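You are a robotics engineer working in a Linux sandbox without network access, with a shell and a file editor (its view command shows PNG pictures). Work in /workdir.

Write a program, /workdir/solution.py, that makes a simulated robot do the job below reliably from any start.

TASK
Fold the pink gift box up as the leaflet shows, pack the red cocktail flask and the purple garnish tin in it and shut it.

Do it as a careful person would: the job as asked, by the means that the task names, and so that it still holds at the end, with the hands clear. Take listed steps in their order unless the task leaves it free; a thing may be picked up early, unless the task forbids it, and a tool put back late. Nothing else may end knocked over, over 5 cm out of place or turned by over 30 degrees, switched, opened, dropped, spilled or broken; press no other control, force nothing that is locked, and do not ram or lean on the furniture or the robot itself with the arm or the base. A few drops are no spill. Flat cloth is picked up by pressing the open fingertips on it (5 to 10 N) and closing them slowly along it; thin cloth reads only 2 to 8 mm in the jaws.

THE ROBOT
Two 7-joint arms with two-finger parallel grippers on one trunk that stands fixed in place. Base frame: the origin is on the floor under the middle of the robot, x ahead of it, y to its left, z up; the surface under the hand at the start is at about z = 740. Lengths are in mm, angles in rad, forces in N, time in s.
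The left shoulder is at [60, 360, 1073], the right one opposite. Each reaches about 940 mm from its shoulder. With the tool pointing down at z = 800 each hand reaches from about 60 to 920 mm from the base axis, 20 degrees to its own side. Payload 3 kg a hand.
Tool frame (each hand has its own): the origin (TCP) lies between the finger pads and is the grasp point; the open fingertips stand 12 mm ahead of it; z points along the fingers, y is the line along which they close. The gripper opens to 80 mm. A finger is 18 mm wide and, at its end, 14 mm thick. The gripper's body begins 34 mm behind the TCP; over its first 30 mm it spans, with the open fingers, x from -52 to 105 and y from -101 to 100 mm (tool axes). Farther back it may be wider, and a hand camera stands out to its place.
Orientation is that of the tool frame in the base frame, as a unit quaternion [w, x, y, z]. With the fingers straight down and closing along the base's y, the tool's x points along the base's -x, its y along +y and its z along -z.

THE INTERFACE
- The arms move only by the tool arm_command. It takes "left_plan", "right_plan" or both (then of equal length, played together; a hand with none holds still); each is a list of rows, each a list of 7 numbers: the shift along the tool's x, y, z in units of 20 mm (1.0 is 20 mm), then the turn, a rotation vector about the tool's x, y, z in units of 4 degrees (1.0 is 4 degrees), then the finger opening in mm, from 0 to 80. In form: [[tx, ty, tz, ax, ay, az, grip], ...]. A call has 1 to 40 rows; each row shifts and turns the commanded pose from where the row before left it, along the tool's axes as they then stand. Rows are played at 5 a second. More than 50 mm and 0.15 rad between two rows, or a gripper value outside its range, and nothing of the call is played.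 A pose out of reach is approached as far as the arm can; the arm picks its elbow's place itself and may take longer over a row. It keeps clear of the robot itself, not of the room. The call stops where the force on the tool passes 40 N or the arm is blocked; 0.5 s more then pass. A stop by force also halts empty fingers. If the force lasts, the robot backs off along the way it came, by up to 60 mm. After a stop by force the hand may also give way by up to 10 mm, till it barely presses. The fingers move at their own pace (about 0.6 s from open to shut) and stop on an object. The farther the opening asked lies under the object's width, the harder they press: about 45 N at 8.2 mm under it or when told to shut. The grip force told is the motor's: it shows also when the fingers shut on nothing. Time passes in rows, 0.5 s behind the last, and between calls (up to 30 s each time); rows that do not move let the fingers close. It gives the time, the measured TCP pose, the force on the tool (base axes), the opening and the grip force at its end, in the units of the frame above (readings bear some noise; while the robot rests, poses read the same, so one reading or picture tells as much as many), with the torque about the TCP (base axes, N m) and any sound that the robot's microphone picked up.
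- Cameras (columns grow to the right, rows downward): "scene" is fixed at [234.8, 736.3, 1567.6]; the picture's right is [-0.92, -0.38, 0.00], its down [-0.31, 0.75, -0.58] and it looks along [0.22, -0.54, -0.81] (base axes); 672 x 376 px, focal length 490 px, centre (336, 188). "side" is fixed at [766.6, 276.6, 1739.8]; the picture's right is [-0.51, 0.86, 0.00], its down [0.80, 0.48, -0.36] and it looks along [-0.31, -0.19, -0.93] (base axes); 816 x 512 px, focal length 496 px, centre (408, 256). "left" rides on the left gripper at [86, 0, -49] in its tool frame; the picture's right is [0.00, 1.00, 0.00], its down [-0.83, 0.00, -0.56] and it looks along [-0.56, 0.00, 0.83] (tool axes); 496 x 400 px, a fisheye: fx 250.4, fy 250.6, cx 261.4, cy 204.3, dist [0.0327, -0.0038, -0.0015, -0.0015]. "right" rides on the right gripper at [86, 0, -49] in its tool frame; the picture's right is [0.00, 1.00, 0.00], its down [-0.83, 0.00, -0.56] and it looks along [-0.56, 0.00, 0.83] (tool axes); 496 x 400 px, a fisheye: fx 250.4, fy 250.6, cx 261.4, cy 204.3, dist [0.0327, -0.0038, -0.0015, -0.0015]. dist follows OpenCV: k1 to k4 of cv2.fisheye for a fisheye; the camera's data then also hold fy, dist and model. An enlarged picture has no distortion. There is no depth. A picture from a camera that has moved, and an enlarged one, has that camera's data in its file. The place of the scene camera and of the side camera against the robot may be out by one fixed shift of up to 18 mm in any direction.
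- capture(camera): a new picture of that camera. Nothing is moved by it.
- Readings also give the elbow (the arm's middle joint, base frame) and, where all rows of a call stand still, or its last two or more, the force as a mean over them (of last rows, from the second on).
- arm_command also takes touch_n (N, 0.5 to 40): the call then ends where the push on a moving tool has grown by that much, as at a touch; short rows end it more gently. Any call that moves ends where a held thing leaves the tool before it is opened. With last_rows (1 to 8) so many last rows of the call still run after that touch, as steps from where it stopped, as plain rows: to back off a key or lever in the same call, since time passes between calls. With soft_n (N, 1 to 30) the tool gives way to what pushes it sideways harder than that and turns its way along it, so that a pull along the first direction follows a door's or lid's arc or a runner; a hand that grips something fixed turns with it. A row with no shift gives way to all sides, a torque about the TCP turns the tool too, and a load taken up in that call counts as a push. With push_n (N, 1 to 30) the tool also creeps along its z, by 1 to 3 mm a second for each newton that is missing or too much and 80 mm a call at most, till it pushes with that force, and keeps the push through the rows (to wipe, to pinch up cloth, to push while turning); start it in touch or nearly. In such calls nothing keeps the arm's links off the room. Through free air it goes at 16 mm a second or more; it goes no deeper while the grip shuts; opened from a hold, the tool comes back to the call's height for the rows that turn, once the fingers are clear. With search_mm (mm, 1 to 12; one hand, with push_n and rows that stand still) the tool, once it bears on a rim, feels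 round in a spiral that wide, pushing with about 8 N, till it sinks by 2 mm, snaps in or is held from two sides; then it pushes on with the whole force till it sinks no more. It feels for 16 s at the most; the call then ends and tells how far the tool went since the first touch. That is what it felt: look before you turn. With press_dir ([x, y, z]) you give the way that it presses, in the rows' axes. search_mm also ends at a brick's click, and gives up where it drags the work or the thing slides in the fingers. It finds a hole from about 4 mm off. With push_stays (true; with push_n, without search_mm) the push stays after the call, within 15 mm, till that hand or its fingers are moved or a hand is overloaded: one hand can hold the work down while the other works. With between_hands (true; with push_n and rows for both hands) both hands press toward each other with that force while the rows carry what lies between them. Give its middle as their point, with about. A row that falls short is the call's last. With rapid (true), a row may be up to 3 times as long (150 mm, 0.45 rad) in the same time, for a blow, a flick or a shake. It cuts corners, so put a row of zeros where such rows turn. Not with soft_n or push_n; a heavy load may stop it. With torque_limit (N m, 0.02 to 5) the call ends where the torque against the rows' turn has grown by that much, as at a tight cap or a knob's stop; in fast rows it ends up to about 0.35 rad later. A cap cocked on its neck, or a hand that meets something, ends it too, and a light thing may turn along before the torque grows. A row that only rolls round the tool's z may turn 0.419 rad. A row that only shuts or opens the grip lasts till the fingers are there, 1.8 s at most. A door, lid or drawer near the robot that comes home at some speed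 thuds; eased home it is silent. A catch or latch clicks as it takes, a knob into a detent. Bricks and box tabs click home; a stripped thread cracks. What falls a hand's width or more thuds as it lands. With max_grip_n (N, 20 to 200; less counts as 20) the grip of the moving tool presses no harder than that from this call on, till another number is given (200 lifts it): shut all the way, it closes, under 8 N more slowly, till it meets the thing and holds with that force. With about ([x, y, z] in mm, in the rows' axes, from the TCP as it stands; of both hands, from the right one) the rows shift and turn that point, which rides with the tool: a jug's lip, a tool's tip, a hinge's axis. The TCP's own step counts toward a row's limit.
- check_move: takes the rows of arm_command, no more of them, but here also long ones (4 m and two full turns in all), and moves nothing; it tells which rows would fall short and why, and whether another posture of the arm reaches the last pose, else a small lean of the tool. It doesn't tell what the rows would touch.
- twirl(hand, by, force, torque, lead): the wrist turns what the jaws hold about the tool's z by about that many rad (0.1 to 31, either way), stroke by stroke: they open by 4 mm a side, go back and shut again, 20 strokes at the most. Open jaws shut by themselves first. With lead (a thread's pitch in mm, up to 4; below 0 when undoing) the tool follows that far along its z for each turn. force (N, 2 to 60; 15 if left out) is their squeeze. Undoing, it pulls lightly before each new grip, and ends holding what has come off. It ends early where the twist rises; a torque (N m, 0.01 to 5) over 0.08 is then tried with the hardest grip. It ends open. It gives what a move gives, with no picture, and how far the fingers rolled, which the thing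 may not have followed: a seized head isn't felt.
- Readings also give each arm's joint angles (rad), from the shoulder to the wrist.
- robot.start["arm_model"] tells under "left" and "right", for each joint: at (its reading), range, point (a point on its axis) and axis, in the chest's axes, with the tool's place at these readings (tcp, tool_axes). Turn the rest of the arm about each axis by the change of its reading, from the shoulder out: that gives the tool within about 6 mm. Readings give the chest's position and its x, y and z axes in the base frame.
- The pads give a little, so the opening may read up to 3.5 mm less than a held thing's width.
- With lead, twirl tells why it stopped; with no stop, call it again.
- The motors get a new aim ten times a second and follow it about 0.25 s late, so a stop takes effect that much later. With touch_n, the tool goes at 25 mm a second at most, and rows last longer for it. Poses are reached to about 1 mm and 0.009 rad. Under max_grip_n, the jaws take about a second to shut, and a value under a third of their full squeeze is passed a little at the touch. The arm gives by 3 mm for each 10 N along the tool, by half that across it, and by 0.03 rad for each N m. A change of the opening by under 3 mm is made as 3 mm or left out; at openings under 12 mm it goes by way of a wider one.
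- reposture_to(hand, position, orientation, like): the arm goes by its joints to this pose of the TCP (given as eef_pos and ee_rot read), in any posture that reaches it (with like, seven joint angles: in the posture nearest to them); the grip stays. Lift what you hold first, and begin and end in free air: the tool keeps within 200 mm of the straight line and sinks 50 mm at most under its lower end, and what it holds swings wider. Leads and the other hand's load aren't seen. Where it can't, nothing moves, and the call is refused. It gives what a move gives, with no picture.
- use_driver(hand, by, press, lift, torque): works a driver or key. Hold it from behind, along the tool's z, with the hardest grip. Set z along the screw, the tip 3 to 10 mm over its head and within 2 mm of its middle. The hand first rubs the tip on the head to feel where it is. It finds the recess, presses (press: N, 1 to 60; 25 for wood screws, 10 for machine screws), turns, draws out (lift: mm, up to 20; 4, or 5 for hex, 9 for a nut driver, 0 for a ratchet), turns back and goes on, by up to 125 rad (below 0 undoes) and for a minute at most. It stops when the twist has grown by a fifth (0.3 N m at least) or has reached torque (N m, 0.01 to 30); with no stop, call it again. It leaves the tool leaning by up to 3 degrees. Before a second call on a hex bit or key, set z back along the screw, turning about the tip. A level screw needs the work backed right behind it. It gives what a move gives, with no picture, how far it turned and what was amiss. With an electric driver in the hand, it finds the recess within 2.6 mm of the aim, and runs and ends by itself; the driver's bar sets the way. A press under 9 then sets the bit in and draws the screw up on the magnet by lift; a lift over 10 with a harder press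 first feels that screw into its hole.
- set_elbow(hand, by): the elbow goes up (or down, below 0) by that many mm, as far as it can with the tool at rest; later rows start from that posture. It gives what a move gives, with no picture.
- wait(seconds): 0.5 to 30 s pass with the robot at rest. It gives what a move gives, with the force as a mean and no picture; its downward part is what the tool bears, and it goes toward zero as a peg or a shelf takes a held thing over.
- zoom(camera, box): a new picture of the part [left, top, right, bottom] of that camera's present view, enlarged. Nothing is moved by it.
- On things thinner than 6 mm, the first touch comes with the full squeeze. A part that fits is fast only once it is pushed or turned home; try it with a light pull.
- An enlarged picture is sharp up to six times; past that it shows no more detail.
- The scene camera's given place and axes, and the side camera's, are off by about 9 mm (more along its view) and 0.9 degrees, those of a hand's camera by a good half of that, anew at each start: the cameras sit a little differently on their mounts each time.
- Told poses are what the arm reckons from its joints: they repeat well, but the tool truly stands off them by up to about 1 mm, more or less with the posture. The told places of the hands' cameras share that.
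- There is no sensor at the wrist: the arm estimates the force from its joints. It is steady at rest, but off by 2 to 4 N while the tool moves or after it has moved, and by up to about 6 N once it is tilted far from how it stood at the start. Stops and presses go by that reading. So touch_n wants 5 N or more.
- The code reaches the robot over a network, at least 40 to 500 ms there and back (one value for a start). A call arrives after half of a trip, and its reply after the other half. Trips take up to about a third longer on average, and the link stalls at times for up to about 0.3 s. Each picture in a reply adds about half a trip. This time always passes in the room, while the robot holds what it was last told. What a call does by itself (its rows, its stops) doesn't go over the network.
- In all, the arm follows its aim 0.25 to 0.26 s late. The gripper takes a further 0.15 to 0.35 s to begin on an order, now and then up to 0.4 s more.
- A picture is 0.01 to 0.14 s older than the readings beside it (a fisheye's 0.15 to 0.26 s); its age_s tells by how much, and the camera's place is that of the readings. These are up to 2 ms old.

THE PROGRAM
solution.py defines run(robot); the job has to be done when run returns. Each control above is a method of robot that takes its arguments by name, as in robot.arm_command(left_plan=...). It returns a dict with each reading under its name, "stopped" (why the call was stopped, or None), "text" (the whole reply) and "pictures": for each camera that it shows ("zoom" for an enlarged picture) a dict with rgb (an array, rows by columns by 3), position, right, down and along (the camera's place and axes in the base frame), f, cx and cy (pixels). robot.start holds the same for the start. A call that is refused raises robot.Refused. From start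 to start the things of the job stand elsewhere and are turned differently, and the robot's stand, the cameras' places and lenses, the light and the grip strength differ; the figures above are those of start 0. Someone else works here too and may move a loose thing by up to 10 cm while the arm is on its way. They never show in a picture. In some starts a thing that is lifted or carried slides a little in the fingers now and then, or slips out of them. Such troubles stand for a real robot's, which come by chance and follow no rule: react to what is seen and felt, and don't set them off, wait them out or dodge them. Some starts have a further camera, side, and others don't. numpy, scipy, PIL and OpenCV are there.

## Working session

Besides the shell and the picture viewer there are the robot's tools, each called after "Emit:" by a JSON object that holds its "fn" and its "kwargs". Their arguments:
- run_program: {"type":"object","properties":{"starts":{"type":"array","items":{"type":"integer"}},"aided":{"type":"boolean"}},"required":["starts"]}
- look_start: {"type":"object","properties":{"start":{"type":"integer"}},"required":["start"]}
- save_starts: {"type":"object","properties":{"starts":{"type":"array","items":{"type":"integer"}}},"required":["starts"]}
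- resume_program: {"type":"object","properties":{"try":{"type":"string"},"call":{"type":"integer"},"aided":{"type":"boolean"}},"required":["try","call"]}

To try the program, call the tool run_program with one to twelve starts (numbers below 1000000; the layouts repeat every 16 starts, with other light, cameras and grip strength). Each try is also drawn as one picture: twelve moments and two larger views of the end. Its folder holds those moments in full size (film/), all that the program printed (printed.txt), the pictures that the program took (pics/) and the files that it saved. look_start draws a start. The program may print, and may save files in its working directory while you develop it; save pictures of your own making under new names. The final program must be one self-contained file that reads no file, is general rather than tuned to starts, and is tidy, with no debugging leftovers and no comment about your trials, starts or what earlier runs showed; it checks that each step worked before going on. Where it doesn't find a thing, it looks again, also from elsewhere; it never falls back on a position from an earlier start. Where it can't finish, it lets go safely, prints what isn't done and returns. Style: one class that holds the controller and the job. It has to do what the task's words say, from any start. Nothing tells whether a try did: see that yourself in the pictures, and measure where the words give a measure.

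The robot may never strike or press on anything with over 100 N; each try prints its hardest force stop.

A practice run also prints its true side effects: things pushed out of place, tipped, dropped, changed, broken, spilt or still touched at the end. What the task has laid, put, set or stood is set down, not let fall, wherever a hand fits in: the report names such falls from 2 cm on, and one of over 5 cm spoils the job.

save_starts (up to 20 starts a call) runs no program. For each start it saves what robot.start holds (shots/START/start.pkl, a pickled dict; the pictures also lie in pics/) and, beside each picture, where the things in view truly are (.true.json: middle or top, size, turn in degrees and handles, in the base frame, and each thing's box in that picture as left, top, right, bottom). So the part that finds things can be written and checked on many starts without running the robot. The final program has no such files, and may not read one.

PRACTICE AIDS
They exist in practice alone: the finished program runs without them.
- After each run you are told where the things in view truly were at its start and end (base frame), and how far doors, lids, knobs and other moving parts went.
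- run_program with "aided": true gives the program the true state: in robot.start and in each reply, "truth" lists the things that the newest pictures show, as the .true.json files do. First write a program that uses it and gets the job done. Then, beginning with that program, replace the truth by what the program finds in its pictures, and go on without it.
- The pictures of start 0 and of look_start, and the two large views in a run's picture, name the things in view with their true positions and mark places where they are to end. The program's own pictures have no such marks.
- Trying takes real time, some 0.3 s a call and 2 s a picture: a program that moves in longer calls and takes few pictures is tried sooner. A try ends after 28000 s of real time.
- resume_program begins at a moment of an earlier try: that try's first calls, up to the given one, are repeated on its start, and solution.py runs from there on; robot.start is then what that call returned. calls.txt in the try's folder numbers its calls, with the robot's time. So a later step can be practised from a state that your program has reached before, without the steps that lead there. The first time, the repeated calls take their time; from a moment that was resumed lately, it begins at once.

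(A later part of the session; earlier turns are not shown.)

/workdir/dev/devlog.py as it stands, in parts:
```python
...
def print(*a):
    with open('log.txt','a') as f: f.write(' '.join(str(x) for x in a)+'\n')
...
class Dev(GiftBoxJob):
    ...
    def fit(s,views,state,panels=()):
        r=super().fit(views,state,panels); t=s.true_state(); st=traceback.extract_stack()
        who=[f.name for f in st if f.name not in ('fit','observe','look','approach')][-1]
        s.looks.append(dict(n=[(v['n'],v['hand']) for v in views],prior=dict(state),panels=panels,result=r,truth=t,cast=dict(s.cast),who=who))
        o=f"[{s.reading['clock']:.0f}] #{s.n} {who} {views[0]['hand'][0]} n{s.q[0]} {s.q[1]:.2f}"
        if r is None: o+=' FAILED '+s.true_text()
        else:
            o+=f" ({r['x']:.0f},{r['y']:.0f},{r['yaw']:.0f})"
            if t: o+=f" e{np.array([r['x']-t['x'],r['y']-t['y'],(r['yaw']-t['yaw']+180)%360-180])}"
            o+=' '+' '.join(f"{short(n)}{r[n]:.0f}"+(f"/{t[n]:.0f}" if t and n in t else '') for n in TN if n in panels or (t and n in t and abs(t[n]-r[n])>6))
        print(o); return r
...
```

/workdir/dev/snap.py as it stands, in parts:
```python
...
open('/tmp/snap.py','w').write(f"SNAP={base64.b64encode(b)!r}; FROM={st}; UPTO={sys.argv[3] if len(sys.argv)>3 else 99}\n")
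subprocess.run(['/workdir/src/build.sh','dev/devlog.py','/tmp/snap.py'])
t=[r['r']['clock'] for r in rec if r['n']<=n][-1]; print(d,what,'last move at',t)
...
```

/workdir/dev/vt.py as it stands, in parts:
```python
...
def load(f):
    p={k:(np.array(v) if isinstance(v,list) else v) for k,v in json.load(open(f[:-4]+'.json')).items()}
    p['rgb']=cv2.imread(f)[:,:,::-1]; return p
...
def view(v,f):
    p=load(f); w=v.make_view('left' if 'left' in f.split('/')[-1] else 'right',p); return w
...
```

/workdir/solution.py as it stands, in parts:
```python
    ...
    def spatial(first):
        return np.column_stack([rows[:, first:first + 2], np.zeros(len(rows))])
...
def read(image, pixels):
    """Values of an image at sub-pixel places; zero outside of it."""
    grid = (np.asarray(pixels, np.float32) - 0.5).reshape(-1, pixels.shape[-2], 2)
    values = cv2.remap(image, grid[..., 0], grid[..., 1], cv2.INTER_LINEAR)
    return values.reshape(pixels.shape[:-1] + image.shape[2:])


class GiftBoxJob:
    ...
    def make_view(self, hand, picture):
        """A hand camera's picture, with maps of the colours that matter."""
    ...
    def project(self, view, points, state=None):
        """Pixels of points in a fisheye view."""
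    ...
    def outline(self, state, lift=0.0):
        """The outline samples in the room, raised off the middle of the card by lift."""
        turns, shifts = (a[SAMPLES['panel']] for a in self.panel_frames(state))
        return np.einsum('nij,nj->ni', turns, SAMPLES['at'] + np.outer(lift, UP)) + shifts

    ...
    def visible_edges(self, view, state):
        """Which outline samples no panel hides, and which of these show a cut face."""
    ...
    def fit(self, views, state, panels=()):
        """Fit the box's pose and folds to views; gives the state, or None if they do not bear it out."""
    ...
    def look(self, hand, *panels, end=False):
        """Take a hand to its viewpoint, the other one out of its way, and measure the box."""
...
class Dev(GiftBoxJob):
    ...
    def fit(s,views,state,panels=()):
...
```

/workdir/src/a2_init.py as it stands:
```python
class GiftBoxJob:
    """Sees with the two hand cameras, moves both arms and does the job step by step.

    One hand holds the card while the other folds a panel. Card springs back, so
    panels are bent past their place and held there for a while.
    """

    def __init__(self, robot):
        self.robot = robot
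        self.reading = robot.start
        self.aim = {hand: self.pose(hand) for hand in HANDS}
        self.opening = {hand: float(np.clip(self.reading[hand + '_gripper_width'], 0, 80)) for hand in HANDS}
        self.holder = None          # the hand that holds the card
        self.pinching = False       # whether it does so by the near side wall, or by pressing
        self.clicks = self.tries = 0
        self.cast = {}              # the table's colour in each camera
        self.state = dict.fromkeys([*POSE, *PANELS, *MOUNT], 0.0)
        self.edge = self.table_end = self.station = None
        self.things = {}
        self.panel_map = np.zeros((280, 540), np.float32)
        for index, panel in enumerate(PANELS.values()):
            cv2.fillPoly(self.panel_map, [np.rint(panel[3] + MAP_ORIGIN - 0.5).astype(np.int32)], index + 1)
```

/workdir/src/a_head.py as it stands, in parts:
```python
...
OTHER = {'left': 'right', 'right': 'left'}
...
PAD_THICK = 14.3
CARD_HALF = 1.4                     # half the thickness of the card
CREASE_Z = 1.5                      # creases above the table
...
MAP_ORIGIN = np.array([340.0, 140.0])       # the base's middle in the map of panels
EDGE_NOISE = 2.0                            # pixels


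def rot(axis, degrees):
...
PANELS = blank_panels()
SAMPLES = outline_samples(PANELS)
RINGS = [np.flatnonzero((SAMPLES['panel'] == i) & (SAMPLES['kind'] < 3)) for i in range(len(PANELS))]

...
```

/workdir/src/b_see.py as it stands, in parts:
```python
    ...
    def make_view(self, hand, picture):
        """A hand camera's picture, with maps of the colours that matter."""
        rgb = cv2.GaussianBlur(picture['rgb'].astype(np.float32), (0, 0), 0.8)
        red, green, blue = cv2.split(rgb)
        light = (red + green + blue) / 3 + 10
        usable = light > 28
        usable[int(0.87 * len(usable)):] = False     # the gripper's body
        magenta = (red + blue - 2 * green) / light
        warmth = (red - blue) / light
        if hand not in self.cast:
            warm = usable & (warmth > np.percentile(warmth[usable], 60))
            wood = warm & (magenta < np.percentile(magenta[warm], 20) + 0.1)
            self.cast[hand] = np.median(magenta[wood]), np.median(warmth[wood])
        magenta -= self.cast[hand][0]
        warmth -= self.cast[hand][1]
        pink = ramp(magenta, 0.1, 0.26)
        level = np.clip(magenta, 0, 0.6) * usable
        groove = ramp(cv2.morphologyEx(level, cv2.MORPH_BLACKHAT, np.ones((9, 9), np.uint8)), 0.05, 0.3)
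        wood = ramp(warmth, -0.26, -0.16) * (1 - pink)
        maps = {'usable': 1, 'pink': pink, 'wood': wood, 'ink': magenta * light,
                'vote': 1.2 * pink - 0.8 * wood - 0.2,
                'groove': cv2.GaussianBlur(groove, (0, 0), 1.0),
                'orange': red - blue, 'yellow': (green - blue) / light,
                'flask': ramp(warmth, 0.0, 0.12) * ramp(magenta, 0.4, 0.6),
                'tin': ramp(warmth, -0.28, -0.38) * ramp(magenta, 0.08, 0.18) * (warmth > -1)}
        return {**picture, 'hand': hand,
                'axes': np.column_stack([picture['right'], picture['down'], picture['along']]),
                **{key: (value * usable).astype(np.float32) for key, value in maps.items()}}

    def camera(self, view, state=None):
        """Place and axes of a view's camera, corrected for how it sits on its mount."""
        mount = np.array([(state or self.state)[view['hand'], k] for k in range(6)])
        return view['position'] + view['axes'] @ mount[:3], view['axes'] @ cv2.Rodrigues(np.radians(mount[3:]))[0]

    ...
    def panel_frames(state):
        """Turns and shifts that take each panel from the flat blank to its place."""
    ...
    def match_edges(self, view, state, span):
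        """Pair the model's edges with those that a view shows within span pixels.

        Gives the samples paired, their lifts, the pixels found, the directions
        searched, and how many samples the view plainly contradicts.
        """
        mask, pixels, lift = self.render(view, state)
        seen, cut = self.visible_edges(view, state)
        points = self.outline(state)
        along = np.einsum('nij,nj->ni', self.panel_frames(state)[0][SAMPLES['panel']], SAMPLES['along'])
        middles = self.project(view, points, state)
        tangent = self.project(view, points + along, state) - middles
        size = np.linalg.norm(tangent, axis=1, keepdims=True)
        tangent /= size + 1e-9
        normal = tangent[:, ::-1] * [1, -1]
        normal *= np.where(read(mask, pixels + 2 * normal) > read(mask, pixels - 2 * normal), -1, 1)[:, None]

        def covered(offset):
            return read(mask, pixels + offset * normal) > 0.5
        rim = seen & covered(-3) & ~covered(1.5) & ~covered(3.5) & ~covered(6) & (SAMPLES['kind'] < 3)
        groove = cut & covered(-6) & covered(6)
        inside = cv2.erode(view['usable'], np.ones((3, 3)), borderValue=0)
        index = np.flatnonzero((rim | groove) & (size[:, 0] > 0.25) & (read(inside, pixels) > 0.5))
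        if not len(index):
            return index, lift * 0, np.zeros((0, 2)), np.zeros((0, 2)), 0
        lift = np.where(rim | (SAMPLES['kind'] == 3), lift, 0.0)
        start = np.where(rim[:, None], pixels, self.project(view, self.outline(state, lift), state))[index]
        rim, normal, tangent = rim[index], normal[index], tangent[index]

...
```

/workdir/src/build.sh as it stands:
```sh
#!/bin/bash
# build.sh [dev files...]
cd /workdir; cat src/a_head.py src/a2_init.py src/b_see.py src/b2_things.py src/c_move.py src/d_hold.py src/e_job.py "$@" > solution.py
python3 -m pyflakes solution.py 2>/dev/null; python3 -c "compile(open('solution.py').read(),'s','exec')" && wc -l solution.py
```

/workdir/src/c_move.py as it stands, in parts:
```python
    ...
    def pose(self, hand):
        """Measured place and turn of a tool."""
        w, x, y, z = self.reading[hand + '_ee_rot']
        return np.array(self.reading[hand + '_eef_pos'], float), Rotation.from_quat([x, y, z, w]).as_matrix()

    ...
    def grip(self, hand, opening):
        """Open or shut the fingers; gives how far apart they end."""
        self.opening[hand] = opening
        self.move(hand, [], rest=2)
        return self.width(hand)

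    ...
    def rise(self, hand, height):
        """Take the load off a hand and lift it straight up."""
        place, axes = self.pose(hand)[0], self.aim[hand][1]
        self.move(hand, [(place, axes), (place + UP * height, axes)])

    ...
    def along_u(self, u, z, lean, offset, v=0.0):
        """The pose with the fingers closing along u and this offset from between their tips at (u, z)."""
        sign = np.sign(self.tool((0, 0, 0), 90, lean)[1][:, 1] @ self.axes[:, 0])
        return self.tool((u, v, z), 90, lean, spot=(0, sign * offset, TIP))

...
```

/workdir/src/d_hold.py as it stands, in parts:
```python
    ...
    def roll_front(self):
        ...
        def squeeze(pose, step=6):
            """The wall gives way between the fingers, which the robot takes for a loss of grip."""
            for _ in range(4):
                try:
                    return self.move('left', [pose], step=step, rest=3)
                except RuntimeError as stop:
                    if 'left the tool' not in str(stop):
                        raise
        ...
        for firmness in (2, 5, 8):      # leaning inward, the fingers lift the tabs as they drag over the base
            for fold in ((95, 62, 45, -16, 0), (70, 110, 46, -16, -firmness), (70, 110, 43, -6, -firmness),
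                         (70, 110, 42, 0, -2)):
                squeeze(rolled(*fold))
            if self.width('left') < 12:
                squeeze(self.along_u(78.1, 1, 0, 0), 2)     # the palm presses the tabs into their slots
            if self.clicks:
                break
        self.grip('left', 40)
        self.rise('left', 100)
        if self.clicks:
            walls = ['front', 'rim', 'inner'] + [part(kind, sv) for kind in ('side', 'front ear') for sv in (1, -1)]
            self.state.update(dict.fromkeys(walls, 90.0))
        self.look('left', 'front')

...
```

View /workdir/runs/046_start41/film.png

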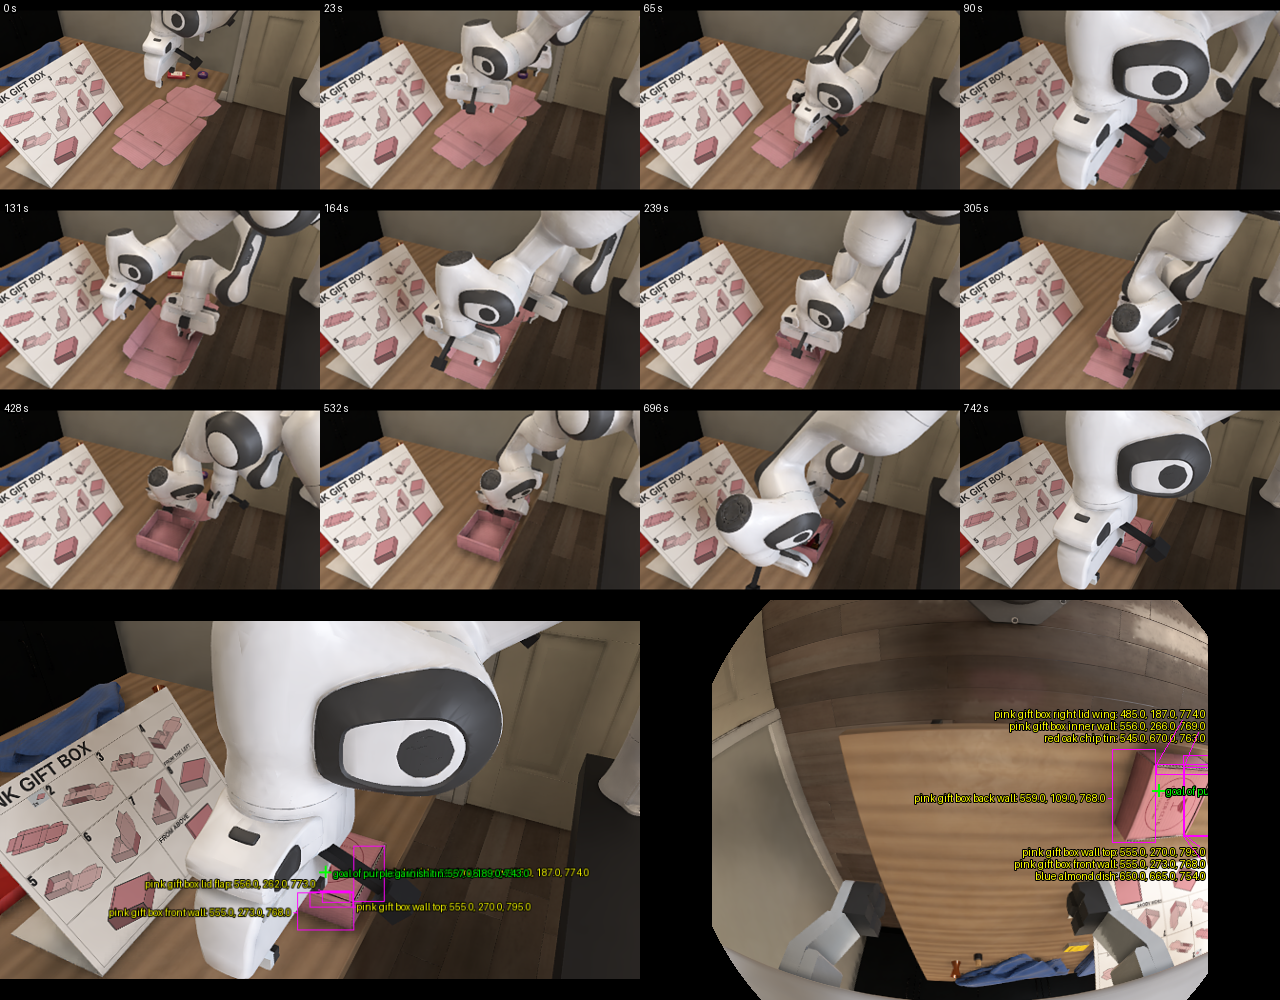

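```bash
cd /workdir; python3 dev/trace.py 046_start41 218 236 | cut -c1-150; python3 dev/trace.py 046_start41 326 339 -c| cut -c1-150;  python3 dev/trace.py 046_start41 402 424 | cut -c1-190
```

```text
#218 368 roll_front/squeeze l[64.6 -1.5 19.9] F[ 0 -1  3] g29.1 T(551,175,89) fr90 ri97 in52 s+90 fe+90 be+84 s-90 fe-90 be-83 
#219 369 release/let_go r[-48.3  74.9  34.4] F[ 1  1 -2] g2.6 d[-1.3 -1.8  2.6] T(551,174,90) in53 
#220 371 let_go/grip r[-48.4  74.8  35.6] F[-1  0 -1] g35.5 d[-1.5 -1.8  3.8] T(551,175,90) 
#221 372 release/let_go r[-101.4   75.6  128. ] F[0 0 0] g35.5 d[-1.5 -0.9  3.3] T(551,174,90) 
#222 373 travel/straighten r[-101.5   75.6  128.4] F[0 0 0] g35.5 d[-1.6 -1.   3.7] ri96 
#224 375 roll_front/travel r[-200.    20.   140.4] F[-2  0  0] g80.0  
#225 377 roll_front/squeeze l[74.7 -0.9 18.4] F[ 0 -1  1] g37.8 T(551,182,90) fr89 in57 
#226 379 roll_front/squeeze l[84.3 -0.7 12.9] F[-1 -1  6] g18.6 T(551,181,90) fr90 ri76 in103 s+88 s-88 stopped in row 5 (left hand): the held thing l
#227 381 roll_front/squeeze l[83.2  0.1 13.7] F[ 0 -2  1] g18.6 ri77 in102 s+89 s-89 
#228 382 roll_front/squeeze l[79.2 -0.5 14.9] F[ 0 -1  0] g10.9 T(552,178,89) ri78 stopped in row 4 (left hand): the held thing left the tool; the com
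#229 383 roll_front/squeeze l[79.1 -0.5 15. ] F[ 0 -1  0] g10.9  
#230 385 roll_front/squeeze l[77.1  0.1 14.9] F[ 0  0 -1] g9.3 T(552,177,90) 
#231 388 roll_front/squeeze l[77.  -0.9 10.5] F[ 3  4 21] g9.3 d[-1.1 -0.8  9.5] ri81 in100 
#232 390 roll_front/grip l[77.  -1.8 10.8] F[-1  0  1] g40.3 d[-1.1 -1.7  9.8] T(553,177,90) in98 
#233 391 roll_front/rise l[ 77.1  -0.9 110.9] F[ 0 -1  0] g40.3  
#234 392 travel/straighten l[ 76.9  -0.6 111. ] F[ 0 -1  1] g40.3  
#236 396 look/travel l[210.3  19.9 139.6] F[ 0 -1  0] g80.0 T(553,177,89) 
#326 567 travel/straighten r[-201.6   24.   139.4] F[-1  0 -1] g80.0 c159 motor-l7 T(554,178,90) fr90 ri81 in98 fl48 s+90 w+89 fe+90 be+84 s-89 w-88 f
#328 571 raise_back/travel r[-310.1  -32.1   61.9] F[0 0 0] g60.2 c272 motor-hand  
#329 572 fold_back/raise_back r[-295.6  -32.5   23.9] F[-1  0  0] g60.2 c272 hand-hand  
#330 574 raise_back/grip r[-295.3  -32.4   23.4] F[-2  0  0] g2.6 c272 hand-hand fl69 
#331 583 fold_back/raise_back r[-66.6 -32.5 234.1] F[-3  1 -3] g2.6 c21 motor-hand T(556,177,91) ba86 li7 fl5 be+89 
#332 584 fold_back/raise_back r[-66.1 -31.9 234.2] F[-3  1 -4] g2.6 c21 motor-hand li6 
#333 590 raise_back/dwell c20 motor-hand  
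#334 594 fold_back/raise_back r[-234.6  -32.7  164.2] F[ 0  0 -2] g2.6 c151 motor-hand T(555,177,91) fl46 be+86 s-89 
#335 595 raise_back/let_go r[-233.6  -32.9  165. ] F[ 0  1 -2] g2.6 c152 motor-hand  
#336 597 let_go/grip r[-233.9  -33.   163.8] F[-1  0 -1] g50.6 c150 motor-hand T(555,177,90) fl29 
#337 598 raise_back/let_go r[-234.1  -32.6  219.6] F[-1  0 -1] g50.6 c149 motor-hand ba39 
#338 599 travel/straighten r[-233.8  -32.4  220.1] F[-1 -1 -1] g50.6 c149 motor-hand  
#403 680 lower_lid/travel r[-278.9   -0.4   81.9] F[0 0 1] g0.0 T(556,183,91) fr90 ri81 in98 fl29 s+90 w+89 fe+90 be+86 s-89 w-88 fe-90 
#404 683 shut_lid/lower_lid r[-134.3    0.5  183.8] F[-1  0  1] g0.0 T(557,183,91) ba75 li5 be+89 
#405 685 shut_lid/lower_lid r[-132.     0.7  169.4] F[-1  0  1] g80.0 ba86 li6 
#406 687 shut_lid/lower_lid r[-79.6   0.4 159.2] F[-3  0  0] g80.0 ba90 li22 be+90 
#407 688 shut_lid/lower_lid l[40.3 77.6 32.7] F[0 0 0] g2.6  
#408 689 lower_lid/grip l[40.3 77.6 32.8] F[0 0 0] g29.4  
#409 692 shut_lid/lower_lid l[219.3  19.5 129.8] F[-1  0 -2] g80.0 T(556,184,91) s-89 be-90 
#410 696 shut_lid/lower_lid r[-53.4  -0.1  67.4] F[-1 -1  2] g80.0 T(557,186,91) in98 li65 
#411 697 shut_lid/lower_lid r[-47.4   0.8  62.4] F[-1 -1  1] g80.0 T(557,187,91) li69 
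#413 700 shut_box/shut_lid l[104.   -0.5  96.4] F[ 0  0 -1] g0.0 li70 fl34 fe+90 fe-90 
#414 703 shut_box/shut_lid l[77.  -0.6 71.1] F[ 3 -1 -1] g0.0 ba86 li74 fl87 be+89 be-89 
#415 704 shut_box/shut_lid l[76.8 -0.8 69.2] F[ 4  0 -1] g0.0 r[-47.6  -0.4  61.1] F[-6  0  3] g80.0 T(557,189,91) ba90 li73 fl99 be+90 be-90 
#416 706 shut_box/shut_lid l[77.8 -0.5 64.4] F[ 4  0 -1] g0.0 r[-45.8  -0.5  59.7] F[-6  1  3] g80.0 T(557,190,91) li77 fl100 
#417 707 shut_box/shut_lid l[79.1 -0.3 62.2] F[ 4 -1 -1] g0.0 r[-45.3  -0.6  58.3] F[-6  1  5] g80.0 d[-0.8 -0.6  1.9] li79 fl97 
#418 710 shut_box/shut_lid l[160.4   0.1 120. ] F[-1  0  0] g0.0 T(557,191,91) li81 fl96 s+90 s-89 
#419 713 shut_box/shut_lid r[-43.6  -0.   50.7] F[-1  0  1] g80.0 li90 fl90 
#420 722 shut_lid/dwell  
#421 725 shut_box/shut_lid r[-63.4   0.5 149.9] F[-1  0 -1] g80.0 ba89 li91 fl89 fe+90 fe-90 
#422 726 travel/straighten r[-63.6   0.6 149.6] F[-2 -1  0] g80.0  
#424 729 look/travel r[-200.7   69.5  259.8] F[-2  0 -1] g80.0 s+90 s-89 
```

```bash
cd /workdir; ls runs/046_start41/pics | sed -n '1,6p;$p'; ls runs/046_start41/pics | wc -l; grep -c capture runs/046_start41/calls.txt; ls runs/045_start41/pics | head -4; cat runs/046_start41/pics/$(ls runs/046_start41/pics | grep -v true | grep json | head -1); head -2 runs/046_start41/calls.txt; python3 -c "
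import pickle; l=pickle.load(open('runs/046_start41/dev.pkl','rb'))[0]; print([x['n'] for x in l][:8])"
```

```text
246_left.json
246_left.png
276_left.json
276_left.png
282_right.json
282_right.png
475_right.png
66
73
000_left.json
000_left.png
000_right.json
000_right.png
{"position": [532.8, 476.8, 939.3], "right": [0.9999, -0.0104, 0.0036], "down": [-0.0106, -0.8281, 0.5605], "along": [-0.0029, -0.5605, -0.8281], "f": 250.4, "cx": 261.4, "cy": 204.3, "fy": 250.6, "dist": [0.0327, -0.0038, -0.0015, -0.0015], "model": "fisheye", "age_s": 0.238}1 0.1 s check_move
2 3.5 s arm_command
[[(237, 'left')], [(246, 'right')], [(249, 'left')], [(254, 'right')], [(266, 'right')], [(267, 'right')], [(271, 'left')], [(276, 'right')]]
```

```bash
cd /workdir; cat > dev/relook.py <<'E'
# relook.py RUN n... : refit the looks with these call numbers offline; overlay in /tmp/look.png.  load(run) gives (look, pictures) pairs
import sys,pickle,glob,json,os,numpy as np,cv2
from PIL import Image
np.set_printoptions(precision=1,suppress=True,linewidth=200)
G={}; exec(open('/workdir/solution.py').read().split('# ---------------------------------------------------------------- development')[0],G)
class R: start=pickle.load(open('/workdir/shots/0/start.pkl','rb'))
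def load(run):
    d=glob.glob(f'/workdir/runs/{run}*')[0]; looks,snaps,rec=pickle.load(open(d+'/dev.pkl','rb'))
    P=[(f,json.load(open(f))) for f in sorted(glob.glob(d+'/pics/*.json')) if 'true' not in f and not os.path.basename(f).startswith('000')]
    for l in looks:
        pics=[]
        for n,h in l['n']:
            last=[r for r in rec if r['n']<n]
            if not last: break
            r=last[-1]['r']; from scipy.spatial.transform import Rotation as Rot
            q=r[h+'_ee_rot']; c=np.array(r[h+'_eef_pos'])+Rot.from_quat([*q[1:],q[0]]).as_matrix()@[86,0,-49]
            C=[(np.linalg.norm(c-j['position']),f,j) for f,j in P if f.endswith(h+'.json')]
            base=np.median([0]); pics.append((n,h,[x for x in C if x[0]<14]))
        l['cands']=pics
    # file numbers rise with the call numbers: take the candidate whose offset is nearest the previous one
    off=None; out=[]
    for l in looks:
        pics=[]
        for n,h,C in l['cands']:
            if not C: continue
            num=lambda x:int(os.path.basename(x[1]).split('_')[0])
            x=min(C,key=lambda x:abs(num(x)-n-(off or 0))); off=num(x)-n
            pics.append((h,{**{k:np.array(v) if isinstance(v,list) else v for k,v in x[2].items()},'file':x[1][:-4]+'png'}))
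        if len(pics)==len(l['n']): out.append((l,pics))
    return out
def views(s,l,pics):
    s.cast=dict(l['cast']); s.state=dict(l['prior'])
    return [s.make_view(h,{**p,'rgb':np.array(Image.open(p['file']).convert('RGB'))}) for h,p in pics]
def draw(s,v,states):
    im=cv2.resize(np.ascontiguousarray(v['rgb'][...,::-1]),None,fx=1.3,fy=1.3)
    for st,c in zip(states,((0,255,0),(255,255,0),(0,0,255))):
        if st:
            px=s.project(v,s.outline(st),st); seen=s.visible_edges(v,st)[0]
            for p in px[seen]: cv2.circle(im,tuple(np.rint(p*1.3).astype(int).tolist()),1,c,-1)
    return im
if __name__=='__main__':
    s=G['GiftBoxJob'](R); ims=[]
    for l,pics in load(sys.argv[1]):
        if str(l['n'][-1][0]) in sys.argv[2:]:
            V=views(s,l,pics); r=s.fit(V,l['prior'],l['panels']); t=l['truth']
            f=lambda st:st and ' '.join(f'{k}={st[k]:.1f}' for k in [*G['POSE'],*l['panels']] if k in st)
            print(l['n'],l['who'],os.path.basename(pics[0][1]['file']),'prior',f(l['prior']),'| was',f(l['result']),'| now',f(r),'| true',f(t))
            ims+=[draw(s,v,[l['prior'],r]) for v in V]
    cv2.imwrite('/tmp/look.png',np.hstack(ims[:3]))
E
python3 dev/relook.py 046_start41 298
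```

```text
[(298, 'right')] crease_flap 342_right.png prior x=551.8 y=175.8 yaw=90.3 | was x=563.4 y=174.2 yaw=88.7 | now x=563.4 y=174.2 yaw=88.7 | true x=550.7 y=174.4 yaw=90.3
```

View /tmp/look.png

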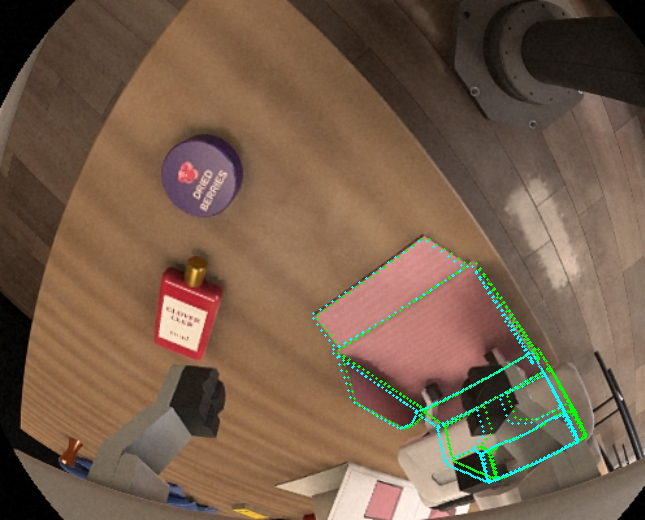

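```bash
cd /workdir; python3 - <<'E'
p='src/b_see.py'; s=open(p).read()
s=s.replace('''        usable = light > 28
        usable[int(0.87 * len(usable)):] = False     # the gripper's body
''','''        view = {**picture, 'hand': hand, 'axes': np.column_stack([picture[key] for key in ('right', 'down', 'along')])}
        usable = (light > 28) & self.unhidden(view)
''')
s=s.replace('''        return {**picture, 'hand': hand,
                'axes': np.column_stack([picture['right'], picture['down'], picture['along']]),
                **{key: (value * usable).astype(np.float32) for key, value in maps.items()}}
''','''        return {**view, **{key: (value * usable).astype(np.float32) for key, value in maps.items()}}

    def unhidden(self, view):
        """The pixels of a view that neither its own gripper's body nor the other hand fills."""
        mask = np.ones(view['rgb'].shape[:2], np.uint8)
        mask[int(0.87 * len(mask)):] = 0
        place, axes = self.pose(OTHER[view['hand']])
        for block in HAND_BLOCKS:
            points = np.stack(np.meshgrid(*(np.linspace(*span, 4) for span in block)), -1).reshape(-1, 3)
            pixels = self.project(view, place + points @ axes.T)
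            cv2.fillConvexPoly(mask, cv2.convexHull(pixels.astype(np.int32)), 0)
        return mask > 0
''')
open(p,'w').write(s)
p='src/a_head.py'; s=open(p).read()
s=s.replace('''CARD_HALF = 1.4 ''','''HAND_BLOCKS = (((-26, 26), (-101, 101), (-95, -34)),    # body, camera and wrist, in the tool's axes
               ((26, 105), (-20, 20), (-70, -34)), ((-40, 40), (-40, 40), (-240, -95)))
CARD_HALF = 1.4 ''')
open(p,'w').write(s)
p='dev/relook.py'; s=open(p).read()
s=s.replace("base=np.median([0]); pics","l['reading']=r; pics").replace("s.state=dict(l['prior'])\n","s.state=dict(l['prior']); s.reading=l['reading']\n")
open(p,'w').write(s)
E
src/build.sh; cat > dev/refit.py <<'E'
# refit.py RUN... : refit all stored looks, list where the new fit is poor or differs
import sys; sys.path.insert(0,'/workdir/dev')
from relook import *
from collections import defaultdict
class J(G['GiftBoxJob']):
    def refine(s,*a,**k):
        r=super().refine(*a,**k); s.q=r[2:]; return r
s=J(R); S=defaultdict(list)
def err(st,t,P): return np.r_[st['x']-t['x'],st['y']-t['y'],(st['yaw']-t['yaw']+180)%360-180,max([abs(st[p]-t[p]) for p in P if p in t] or [0])]
for run in sys.argv[1:]:
    for l,pics in load(run):
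        t=l['truth']
        if not t or l['who']=='find_box': continue
        r=s.fit(views(s,l,pics),l['prior'],l['panels']); e=r and [err(r,t,l['panels'])]; e0=l['result'] and [err(l['result'],t,l['panels'])]
        if not r or np.abs(e[0][:2]).max()>5 or abs(e[0][2])>1.5 or s.q[1]<.76 or s.q[0]<50: print(run,l['n'],l['who'],s.q[0],round(s.q[1],2),e,'was',e0)
        if r and e0: S[l['who'],l['n'][0][1][0]].append([*s.q,*np.abs(e[0]),*np.abs(e0[0])])
for k,v in S.items():
    v=np.array(v); print(f'{str(k):26}',len(v),'min n',int(v[:,0].min()),'share %.2f'%v[:,1].min(),'max',v[:,2:6].max(0),'was',v[:,6:].max(0))
E
time python3 dev/refit.py 046_start41 044_start41 044_start39 044_start35 044_start32 2>&1 | cut -c1-170
```

```text
1488 solution.py
046_start41 [(298, 'right')] crease_flap 88 0.77 [array([13.3, -0.2, -1.7,  0. ])] was [array([12.8, -0.2, -1.6,  0. ])]
044_start41 [(307, 'right')] crease_wing 91 0.71 [array([10. , -0.3, -1.1,  0. ])] was None
044_start39 [(286, 'left')] roll_front 64 0.86 [array([-5.3,  1.8, -0.3, 22. ])] was [array([-5.3,  1.8, -0.3, 22. ])]
044_start35 [(363, 'right')] pinch_side 126 0.73 [array([ 0.9,  1.6, -0.4,  0.5])] was [array([ 0.9,  1.6, -0.4, 11.4])]
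('roll_front', 'l')        6 min n 64 share 0.84 max [ 5.3  2.   0.3 34.6] was [ 5.3  2.1  0.3 22. ]
('crease_wing', 'r')       29 min n 84 share 0.82 max [3.1 0.7 0.7 1.4] was [1.4 0.7 0.7 1.4]
('press', 'l')             16 min n 68 share 0.78 max [1.8 2.9 0.2 0. ] was [1.8 2.9 0.2 0. ]
('crease_flap', 'r')       9 min n 88 share 0.77 max [13.3  1.7  1.7  2.2] was [12.8  1.7  1.6  2.2]
('clamp', 'r')             21 min n 131 share 0.90 max [1.6 1.7 0.2 0.9] was [1.6 1.7 0.2 0.9]
('pinch_side', 'l')        17 min n 93 share 0.81 max [ 3.   3.   0.6 10. ] was [  8.2  15.7 179.1  15.4]
('raise_back', 'r')        2 min n 190 share 0.84 max [1.6 1.4 0.1 1. ] was [1.4 1.4 0.1 0.7]
('pack', 'l')              2 min n 73 share 0.99 max [0.6 2.1 0.2 0. ] was [0.6 2.1 0.2 0. ]
('deliver', 'l')           2 min n 72 share 0.99 max [0.6 2.1 0.3 0. ] was [0.6 2.1 0.3 0. ]
('shut_lid', 'l')          1 min n 93 share 0.99 max [0.4 3.4 0.1 1. ] was [ 0.4  3.4  0.1 59.3]
('shut_lid', 'r')          1 min n 176 share 0.98 max [1.4 1.  0.2 1. ] was [1.4 1.  0.2 1. ]
('press', 'r')             5 min n 91 share 0.88 max [1.9 1.7 0.3 0. ] was [1.9 1.7 0.3 0. ]
('raise_near_side', 'l')   4 min n 107 share 0.97 max [0.4 3.1 0.1 2.3] was [0.4 3.1 0.1 2.3]
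('pinch_side', 'r')        19 min n 93 share 0.73 max [4.3 4.1 0.9 3.9] was [ 99.3 120.7  19.3  35.2]
('square_up', 'r')         3 min n 112 share 0.95 max [0.8 1.7 0.1 2.1] was [0.8 1.7 0.1 2.1]
('raise_far_side', 'l')    9 min n 99 share 0.98 max [2.2 2.8 0.8 1.2] was [2.2 2.8 0.8 1.2]
('set_sides', 'l')         9 min n 96 share 0.97 max [0.6 2.8 0.3 1. ] was [ 0.6  2.8  0.3 34.1]
('clamp', 'l')             26 min n 60 share 0.82 max [4.6 3.  0.5 4.4] was [4.6 3.  0.5 4.4]
('set_sides', 'r')         3 min n 102 share 0.97 max [1.2 1.6 0.3 0. ] was [1.2 1.6 0.3 0. ]
('fold_ear', 'l')          6 min n 100 share 0.97 max [0.6 2.8 0.2 3.3] was [0.6 2.8 0.2 3.3]
('fold_ear', 'r')          6 min n 136 share 0.97 max [0.9 1.6 0.2 1.4] was [0.9 1.6 0.2 1.4]
('raise_front', 'l')       3 min n 107 share 0.98 max [1.3 1.3 0.2 1.3] was [ 1.3  1.3  0.2 40.6]
('square_up', 'l')         2 min n 73 share 0.99 max [0.6 2.1 0.1 0.8] was [0.6 2.1 0.1 0.8]
('lift_lid', 'r')          1 min n 204 share 0.93 max [0.1 2.1 0.1 0.3] was [ 0.1  2.   0.1 24.6]
('raise_near_side', 'r')   4 min n 108 share 0.94 max [1.2 0.9 0.1 2.3] was [1.3 0.9 0.1 2.4]
('turn_round', 'l')        1 min n 100 share 0.99 max [0.2 1.5 0.2 0.9] was [0.2 1.5 0.2 0.9]
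real	0m23.554s
user	0m22.520s
sys	0m1.024s
```

```bash
cd /workdir; cat > /tmp/v1.py <<'E'
import sys; sys.path.insert(0,'/workdir/dev')
from relook import *
s=G['GiftBoxJob'](R)
for l,pics in load(sys.argv[1]):
    if l['n'][0][0]==int(sys.argv[2]):
        v=views(s,l,pics)[0]; st={**l['prior'],**l['truth']}; x0,y0,x1,y1=map(int,sys.argv[3:7]); k=640//(x1-x0)
        a=np.ascontiguousarray(v['rgb'][y0:y1,x0:x1,::-1]); b=cv2.cvtColor((v['pink']*200+v['usable']*40)[y0:y1,x0:x1].astype(np.uint8),cv2.COLOR_GRAY2BGR)
        a,b=(cv2.resize(i,None,fx=k,fy=k,interpolation=cv2.INTER_CUBIC) for i in (a,b))
        idx,lift,found,normal,w=s.match_edges(v,st,14); px=s.project(v,s.outline(st,lift),st)[idx]
        for p,q in zip(px,found):
            p,q=(tuple(np.rint((z-[x0,y0])*k).astype(int).tolist()) for z in (p,q)); cv2.line(b,p,q,(0,0,255),1); cv2.circle(b,p,2,(0,255,0),-1)
        cv2.imwrite('/tmp/look.png',np.hstack([a,b]))
E
python3 /tmp/v1.py 046_start41 298 230 170 440 370
```

```text
(no output)
```

View /tmp/look.png

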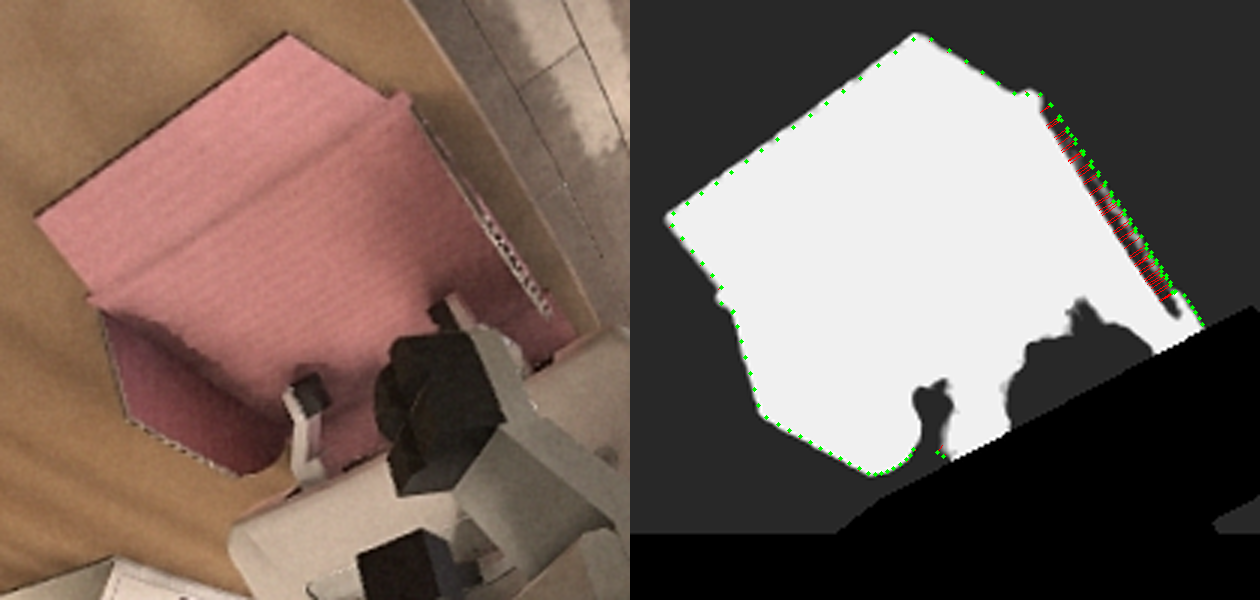

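```bash
cd /workdir; python3 - <<'E'
p='src/b_see.py'; s=open(p).read()
s=s.replace('''        along = np.einsum('nij,nj->ni', self.panel_frames(state)[0][SAMPLES['panel']], SAMPLES['along'])
''','''        turns, sight = self.panel_frames(state)[0][SAMPLES['panel']], points - self.camera(view, state)[0]
        edge_on = np.abs(np.einsum('ni,ni->n', turns[:, :, 2], sight)) < EDGE_ON * np.linalg.norm(sight, axis=1)
        along = np.einsum('nij,nj->ni', turns, SAMPLES['along'])
''')
s=s.replace("& ~covered(6) & (SAMPLES['kind'] < 3)\n","& ~covered(6) & (SAMPLES['kind'] < 3) & ~edge_on\n")
open(p,'w').write(s)
p='src/a_head.py'; s=open(p).read()
s=s.replace('''EDGE_NOISE = 2.0                            # pixels
''','''EDGE_NOISE = 2.0                            # pixels
EDGE_ON = 0.15                              # a panel seen under a flatter angle (rad) shows no pink
''')
open(p,'w').write(s)
p='dev/devlog.py'; s=open(p).read()
s=s.replace("result=r,truth","result=r and dict(r),truth")
open(p,'w').write(s)
E
src/build.sh;  python3 dev/refit.py 046_start41 044_start41 044_start39 044_start35 044_start32 2>&1 | sed 's/ was.*//' | cut -c1-170
```

```text
1491 solution.py
044_start39 [(286, 'left')] roll_front 50 0.79 [array([-6.1,  1.1, -0.8, 14.7])]
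044_start35 [(297, 'left')] clamp 38 0.93 None
044_start35 [(306, 'left')] clamp 31 0.91 None
044_start35 [(327, 'left')] clamp 38 0.9 None
044_start35 [(336, 'left')] clamp 32 0.71 None
044_start35 [(360, 'left')] clamp 49 0.98 [array([-0.2,  2.3, -0.2,  0.7])]
044_start35 [(368, 'left')] clamp 36 0.82 None
('roll_front', 'l')        6 min n 50 share 0.79 max [ 6.1  3.4  0.8 34.6]
('crease_wing', 'r')       29 min n 75 share 0.88 max [1.6 0.7 0.3 1.5]
('press', 'l')             16 min n 65 share 0.83 max [1.6 2.9 0.2 0. ]
('crease_flap', 'r')       9 min n 66 share 0.89 max [1.5 1.4 0.3 3.1]
('clamp', 'r')             21 min n 131 share 0.89 max [1.6 1.7 0.2 0.8]
('pinch_side', 'l')        17 min n 53 share 0.83 max [1.8 2.8 1.2 7. ]
('raise_back', 'r')        2 min n 190 share 0.84 max [1.6 1.4 0.1 1. ]
('pack', 'l')              2 min n 73 share 0.99 max [0.6 2.1 0.2 0. ]
('deliver', 'l')           2 min n 71 share 0.99 max [0.6 2.1 0.3 0. ]
('shut_lid', 'l')          1 min n 93 share 0.99 max [0.4 3.4 0.1 1. ]
('shut_lid', 'r')          1 min n 176 share 0.98 max [1.4 1.  0.2 1. ]
('press', 'r')             5 min n 91 share 0.88 max [1.9 1.7 0.3 0. ]
('raise_near_side', 'l')   4 min n 107 share 0.97 max [0.4 3.1 0.1 2.3]
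('pinch_side', 'r')        19 min n 76 share 0.85 max [ 2.3  3.1  0.6 12.6]
('square_up', 'r')         3 min n 112 share 0.95 max [0.8 1.7 0.1 2.1]
('raise_far_side', 'l')    9 min n 99 share 0.98 max [2.2 2.8 0.8 1.2]
('set_sides', 'l')         9 min n 96 share 0.97 max [0.6 2.8 0.3 1. ]
('clamp', 'l')             21 min n 49 share 0.88 max [4.5 3.  0.4 4.2]
('set_sides', 'r')         3 min n 102 share 0.97 max [1.2 1.6 0.3 0. ]
('fold_ear', 'l')          6 min n 100 share 0.97 max [0.6 2.8 0.2 3.3]
('fold_ear', 'r')          6 min n 134 share 0.97 max [0.9 1.6 0.2 1.4]
('raise_front', 'l')       3 min n 82 share 0.98 max [1.2 2.7 0.3 1.8]
('square_up', 'l')         2 min n 73 share 0.99 max [0.6 2.1 0.1 0.8]
('lift_lid', 'r')          1 min n 204 share 0.93 max [0.1 2.1 0.1 0.3]
('raise_near_side', 'r')   4 min n 108 share 0.94 max [1.2 0.9 0.1 2.3]
('turn_round', 'l')        1 min n 100 share 0.99 max [0.2 1.5 0.2 0.9]
```

```bash
cd /workdir; python3 - <<'E'
p='src/b_see.py'; s=open(p).read()
s=s.replace("& (SAMPLES['kind'] < 3) & ~edge_on\n","& (SAMPLES['kind'] < 3) & ~(edge_on & ON_WING)\n")
open(p,'w').write(s)
p='src/a_head.py'; s=open(p).read()
s=s.replace("# a panel seen under a flatter angle (rad) shows no pink","# a wing seen under a flatter angle (rad) shows no pink")
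s=s.replace('''RINGS = [''','''ON_WING = np.array(['wing' in name for name in PANELS])[SAMPLES['panel']]
RINGS = [''')
open(p,'w').write(s)
p='src/d_hold.py'; s=open(p).read()
s=s.replace('''        self.grip('left', 40)
        self.rise('left', 100)
''','''        self.grip('left', 40)
        if self.clicks:     # free of the fingers, the inner wall can sink the rest of the way
            self.rise('left', 3)
            squeeze(self.along_u(77, 0, 0, 0), 2)
        self.rise('left', 100)
''')
open(p,'w').write(s)
E
src/build.sh;  python3 dev/refit.py 046_start41 044_start41 044_start39 044_start35 044_start32 2>&1 | sed 's/ was.*//' | cut -c1-170 | head -12; src/build.sh dev/devlog.py
```

```text
1495 solution.py
044_start39 [(286, 'left')] roll_front 64 0.86 [array([-5.3,  1.8, -0.3, 22. ])]
044_start35 [(363, 'right')] pinch_side 126 0.73 [array([ 0.9,  1.6, -0.4,  0.5])]
('roll_front', 'l')        6 min n 64 share 0.84 max [ 5.3  2.   0.3 34.6]
('crease_wing', 'r')       29 min n 81 share 0.87 max [1.4 0.7 0.2 1.5]
('press', 'l')             16 min n 65 share 0.83 max [1.6 2.9 0.2 0. ]
('crease_flap', 'r')       9 min n 66 share 0.89 max [1.2 1.8 0.3 2.3]
('clamp', 'r')             21 min n 131 share 0.90 max [1.6 1.7 0.2 0.9]
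('pinch_side', 'l')        17 min n 89 share 0.82 max [ 4.4  3.   0.5 10. ]
('raise_back', 'r')        2 min n 190 share 0.84 max [1.6 1.4 0.1 1. ]
('pack', 'l')              2 min n 73 share 0.99 max [0.6 2.1 0.2 0. ]
('deliver', 'l')           2 min n 72 share 0.99 max [0.6 2.1 0.3 0. ]
('shut_lid', 'l')          1 min n 93 share 0.99 max [0.4 3.4 0.1 1. ]
1579 solution.py
```

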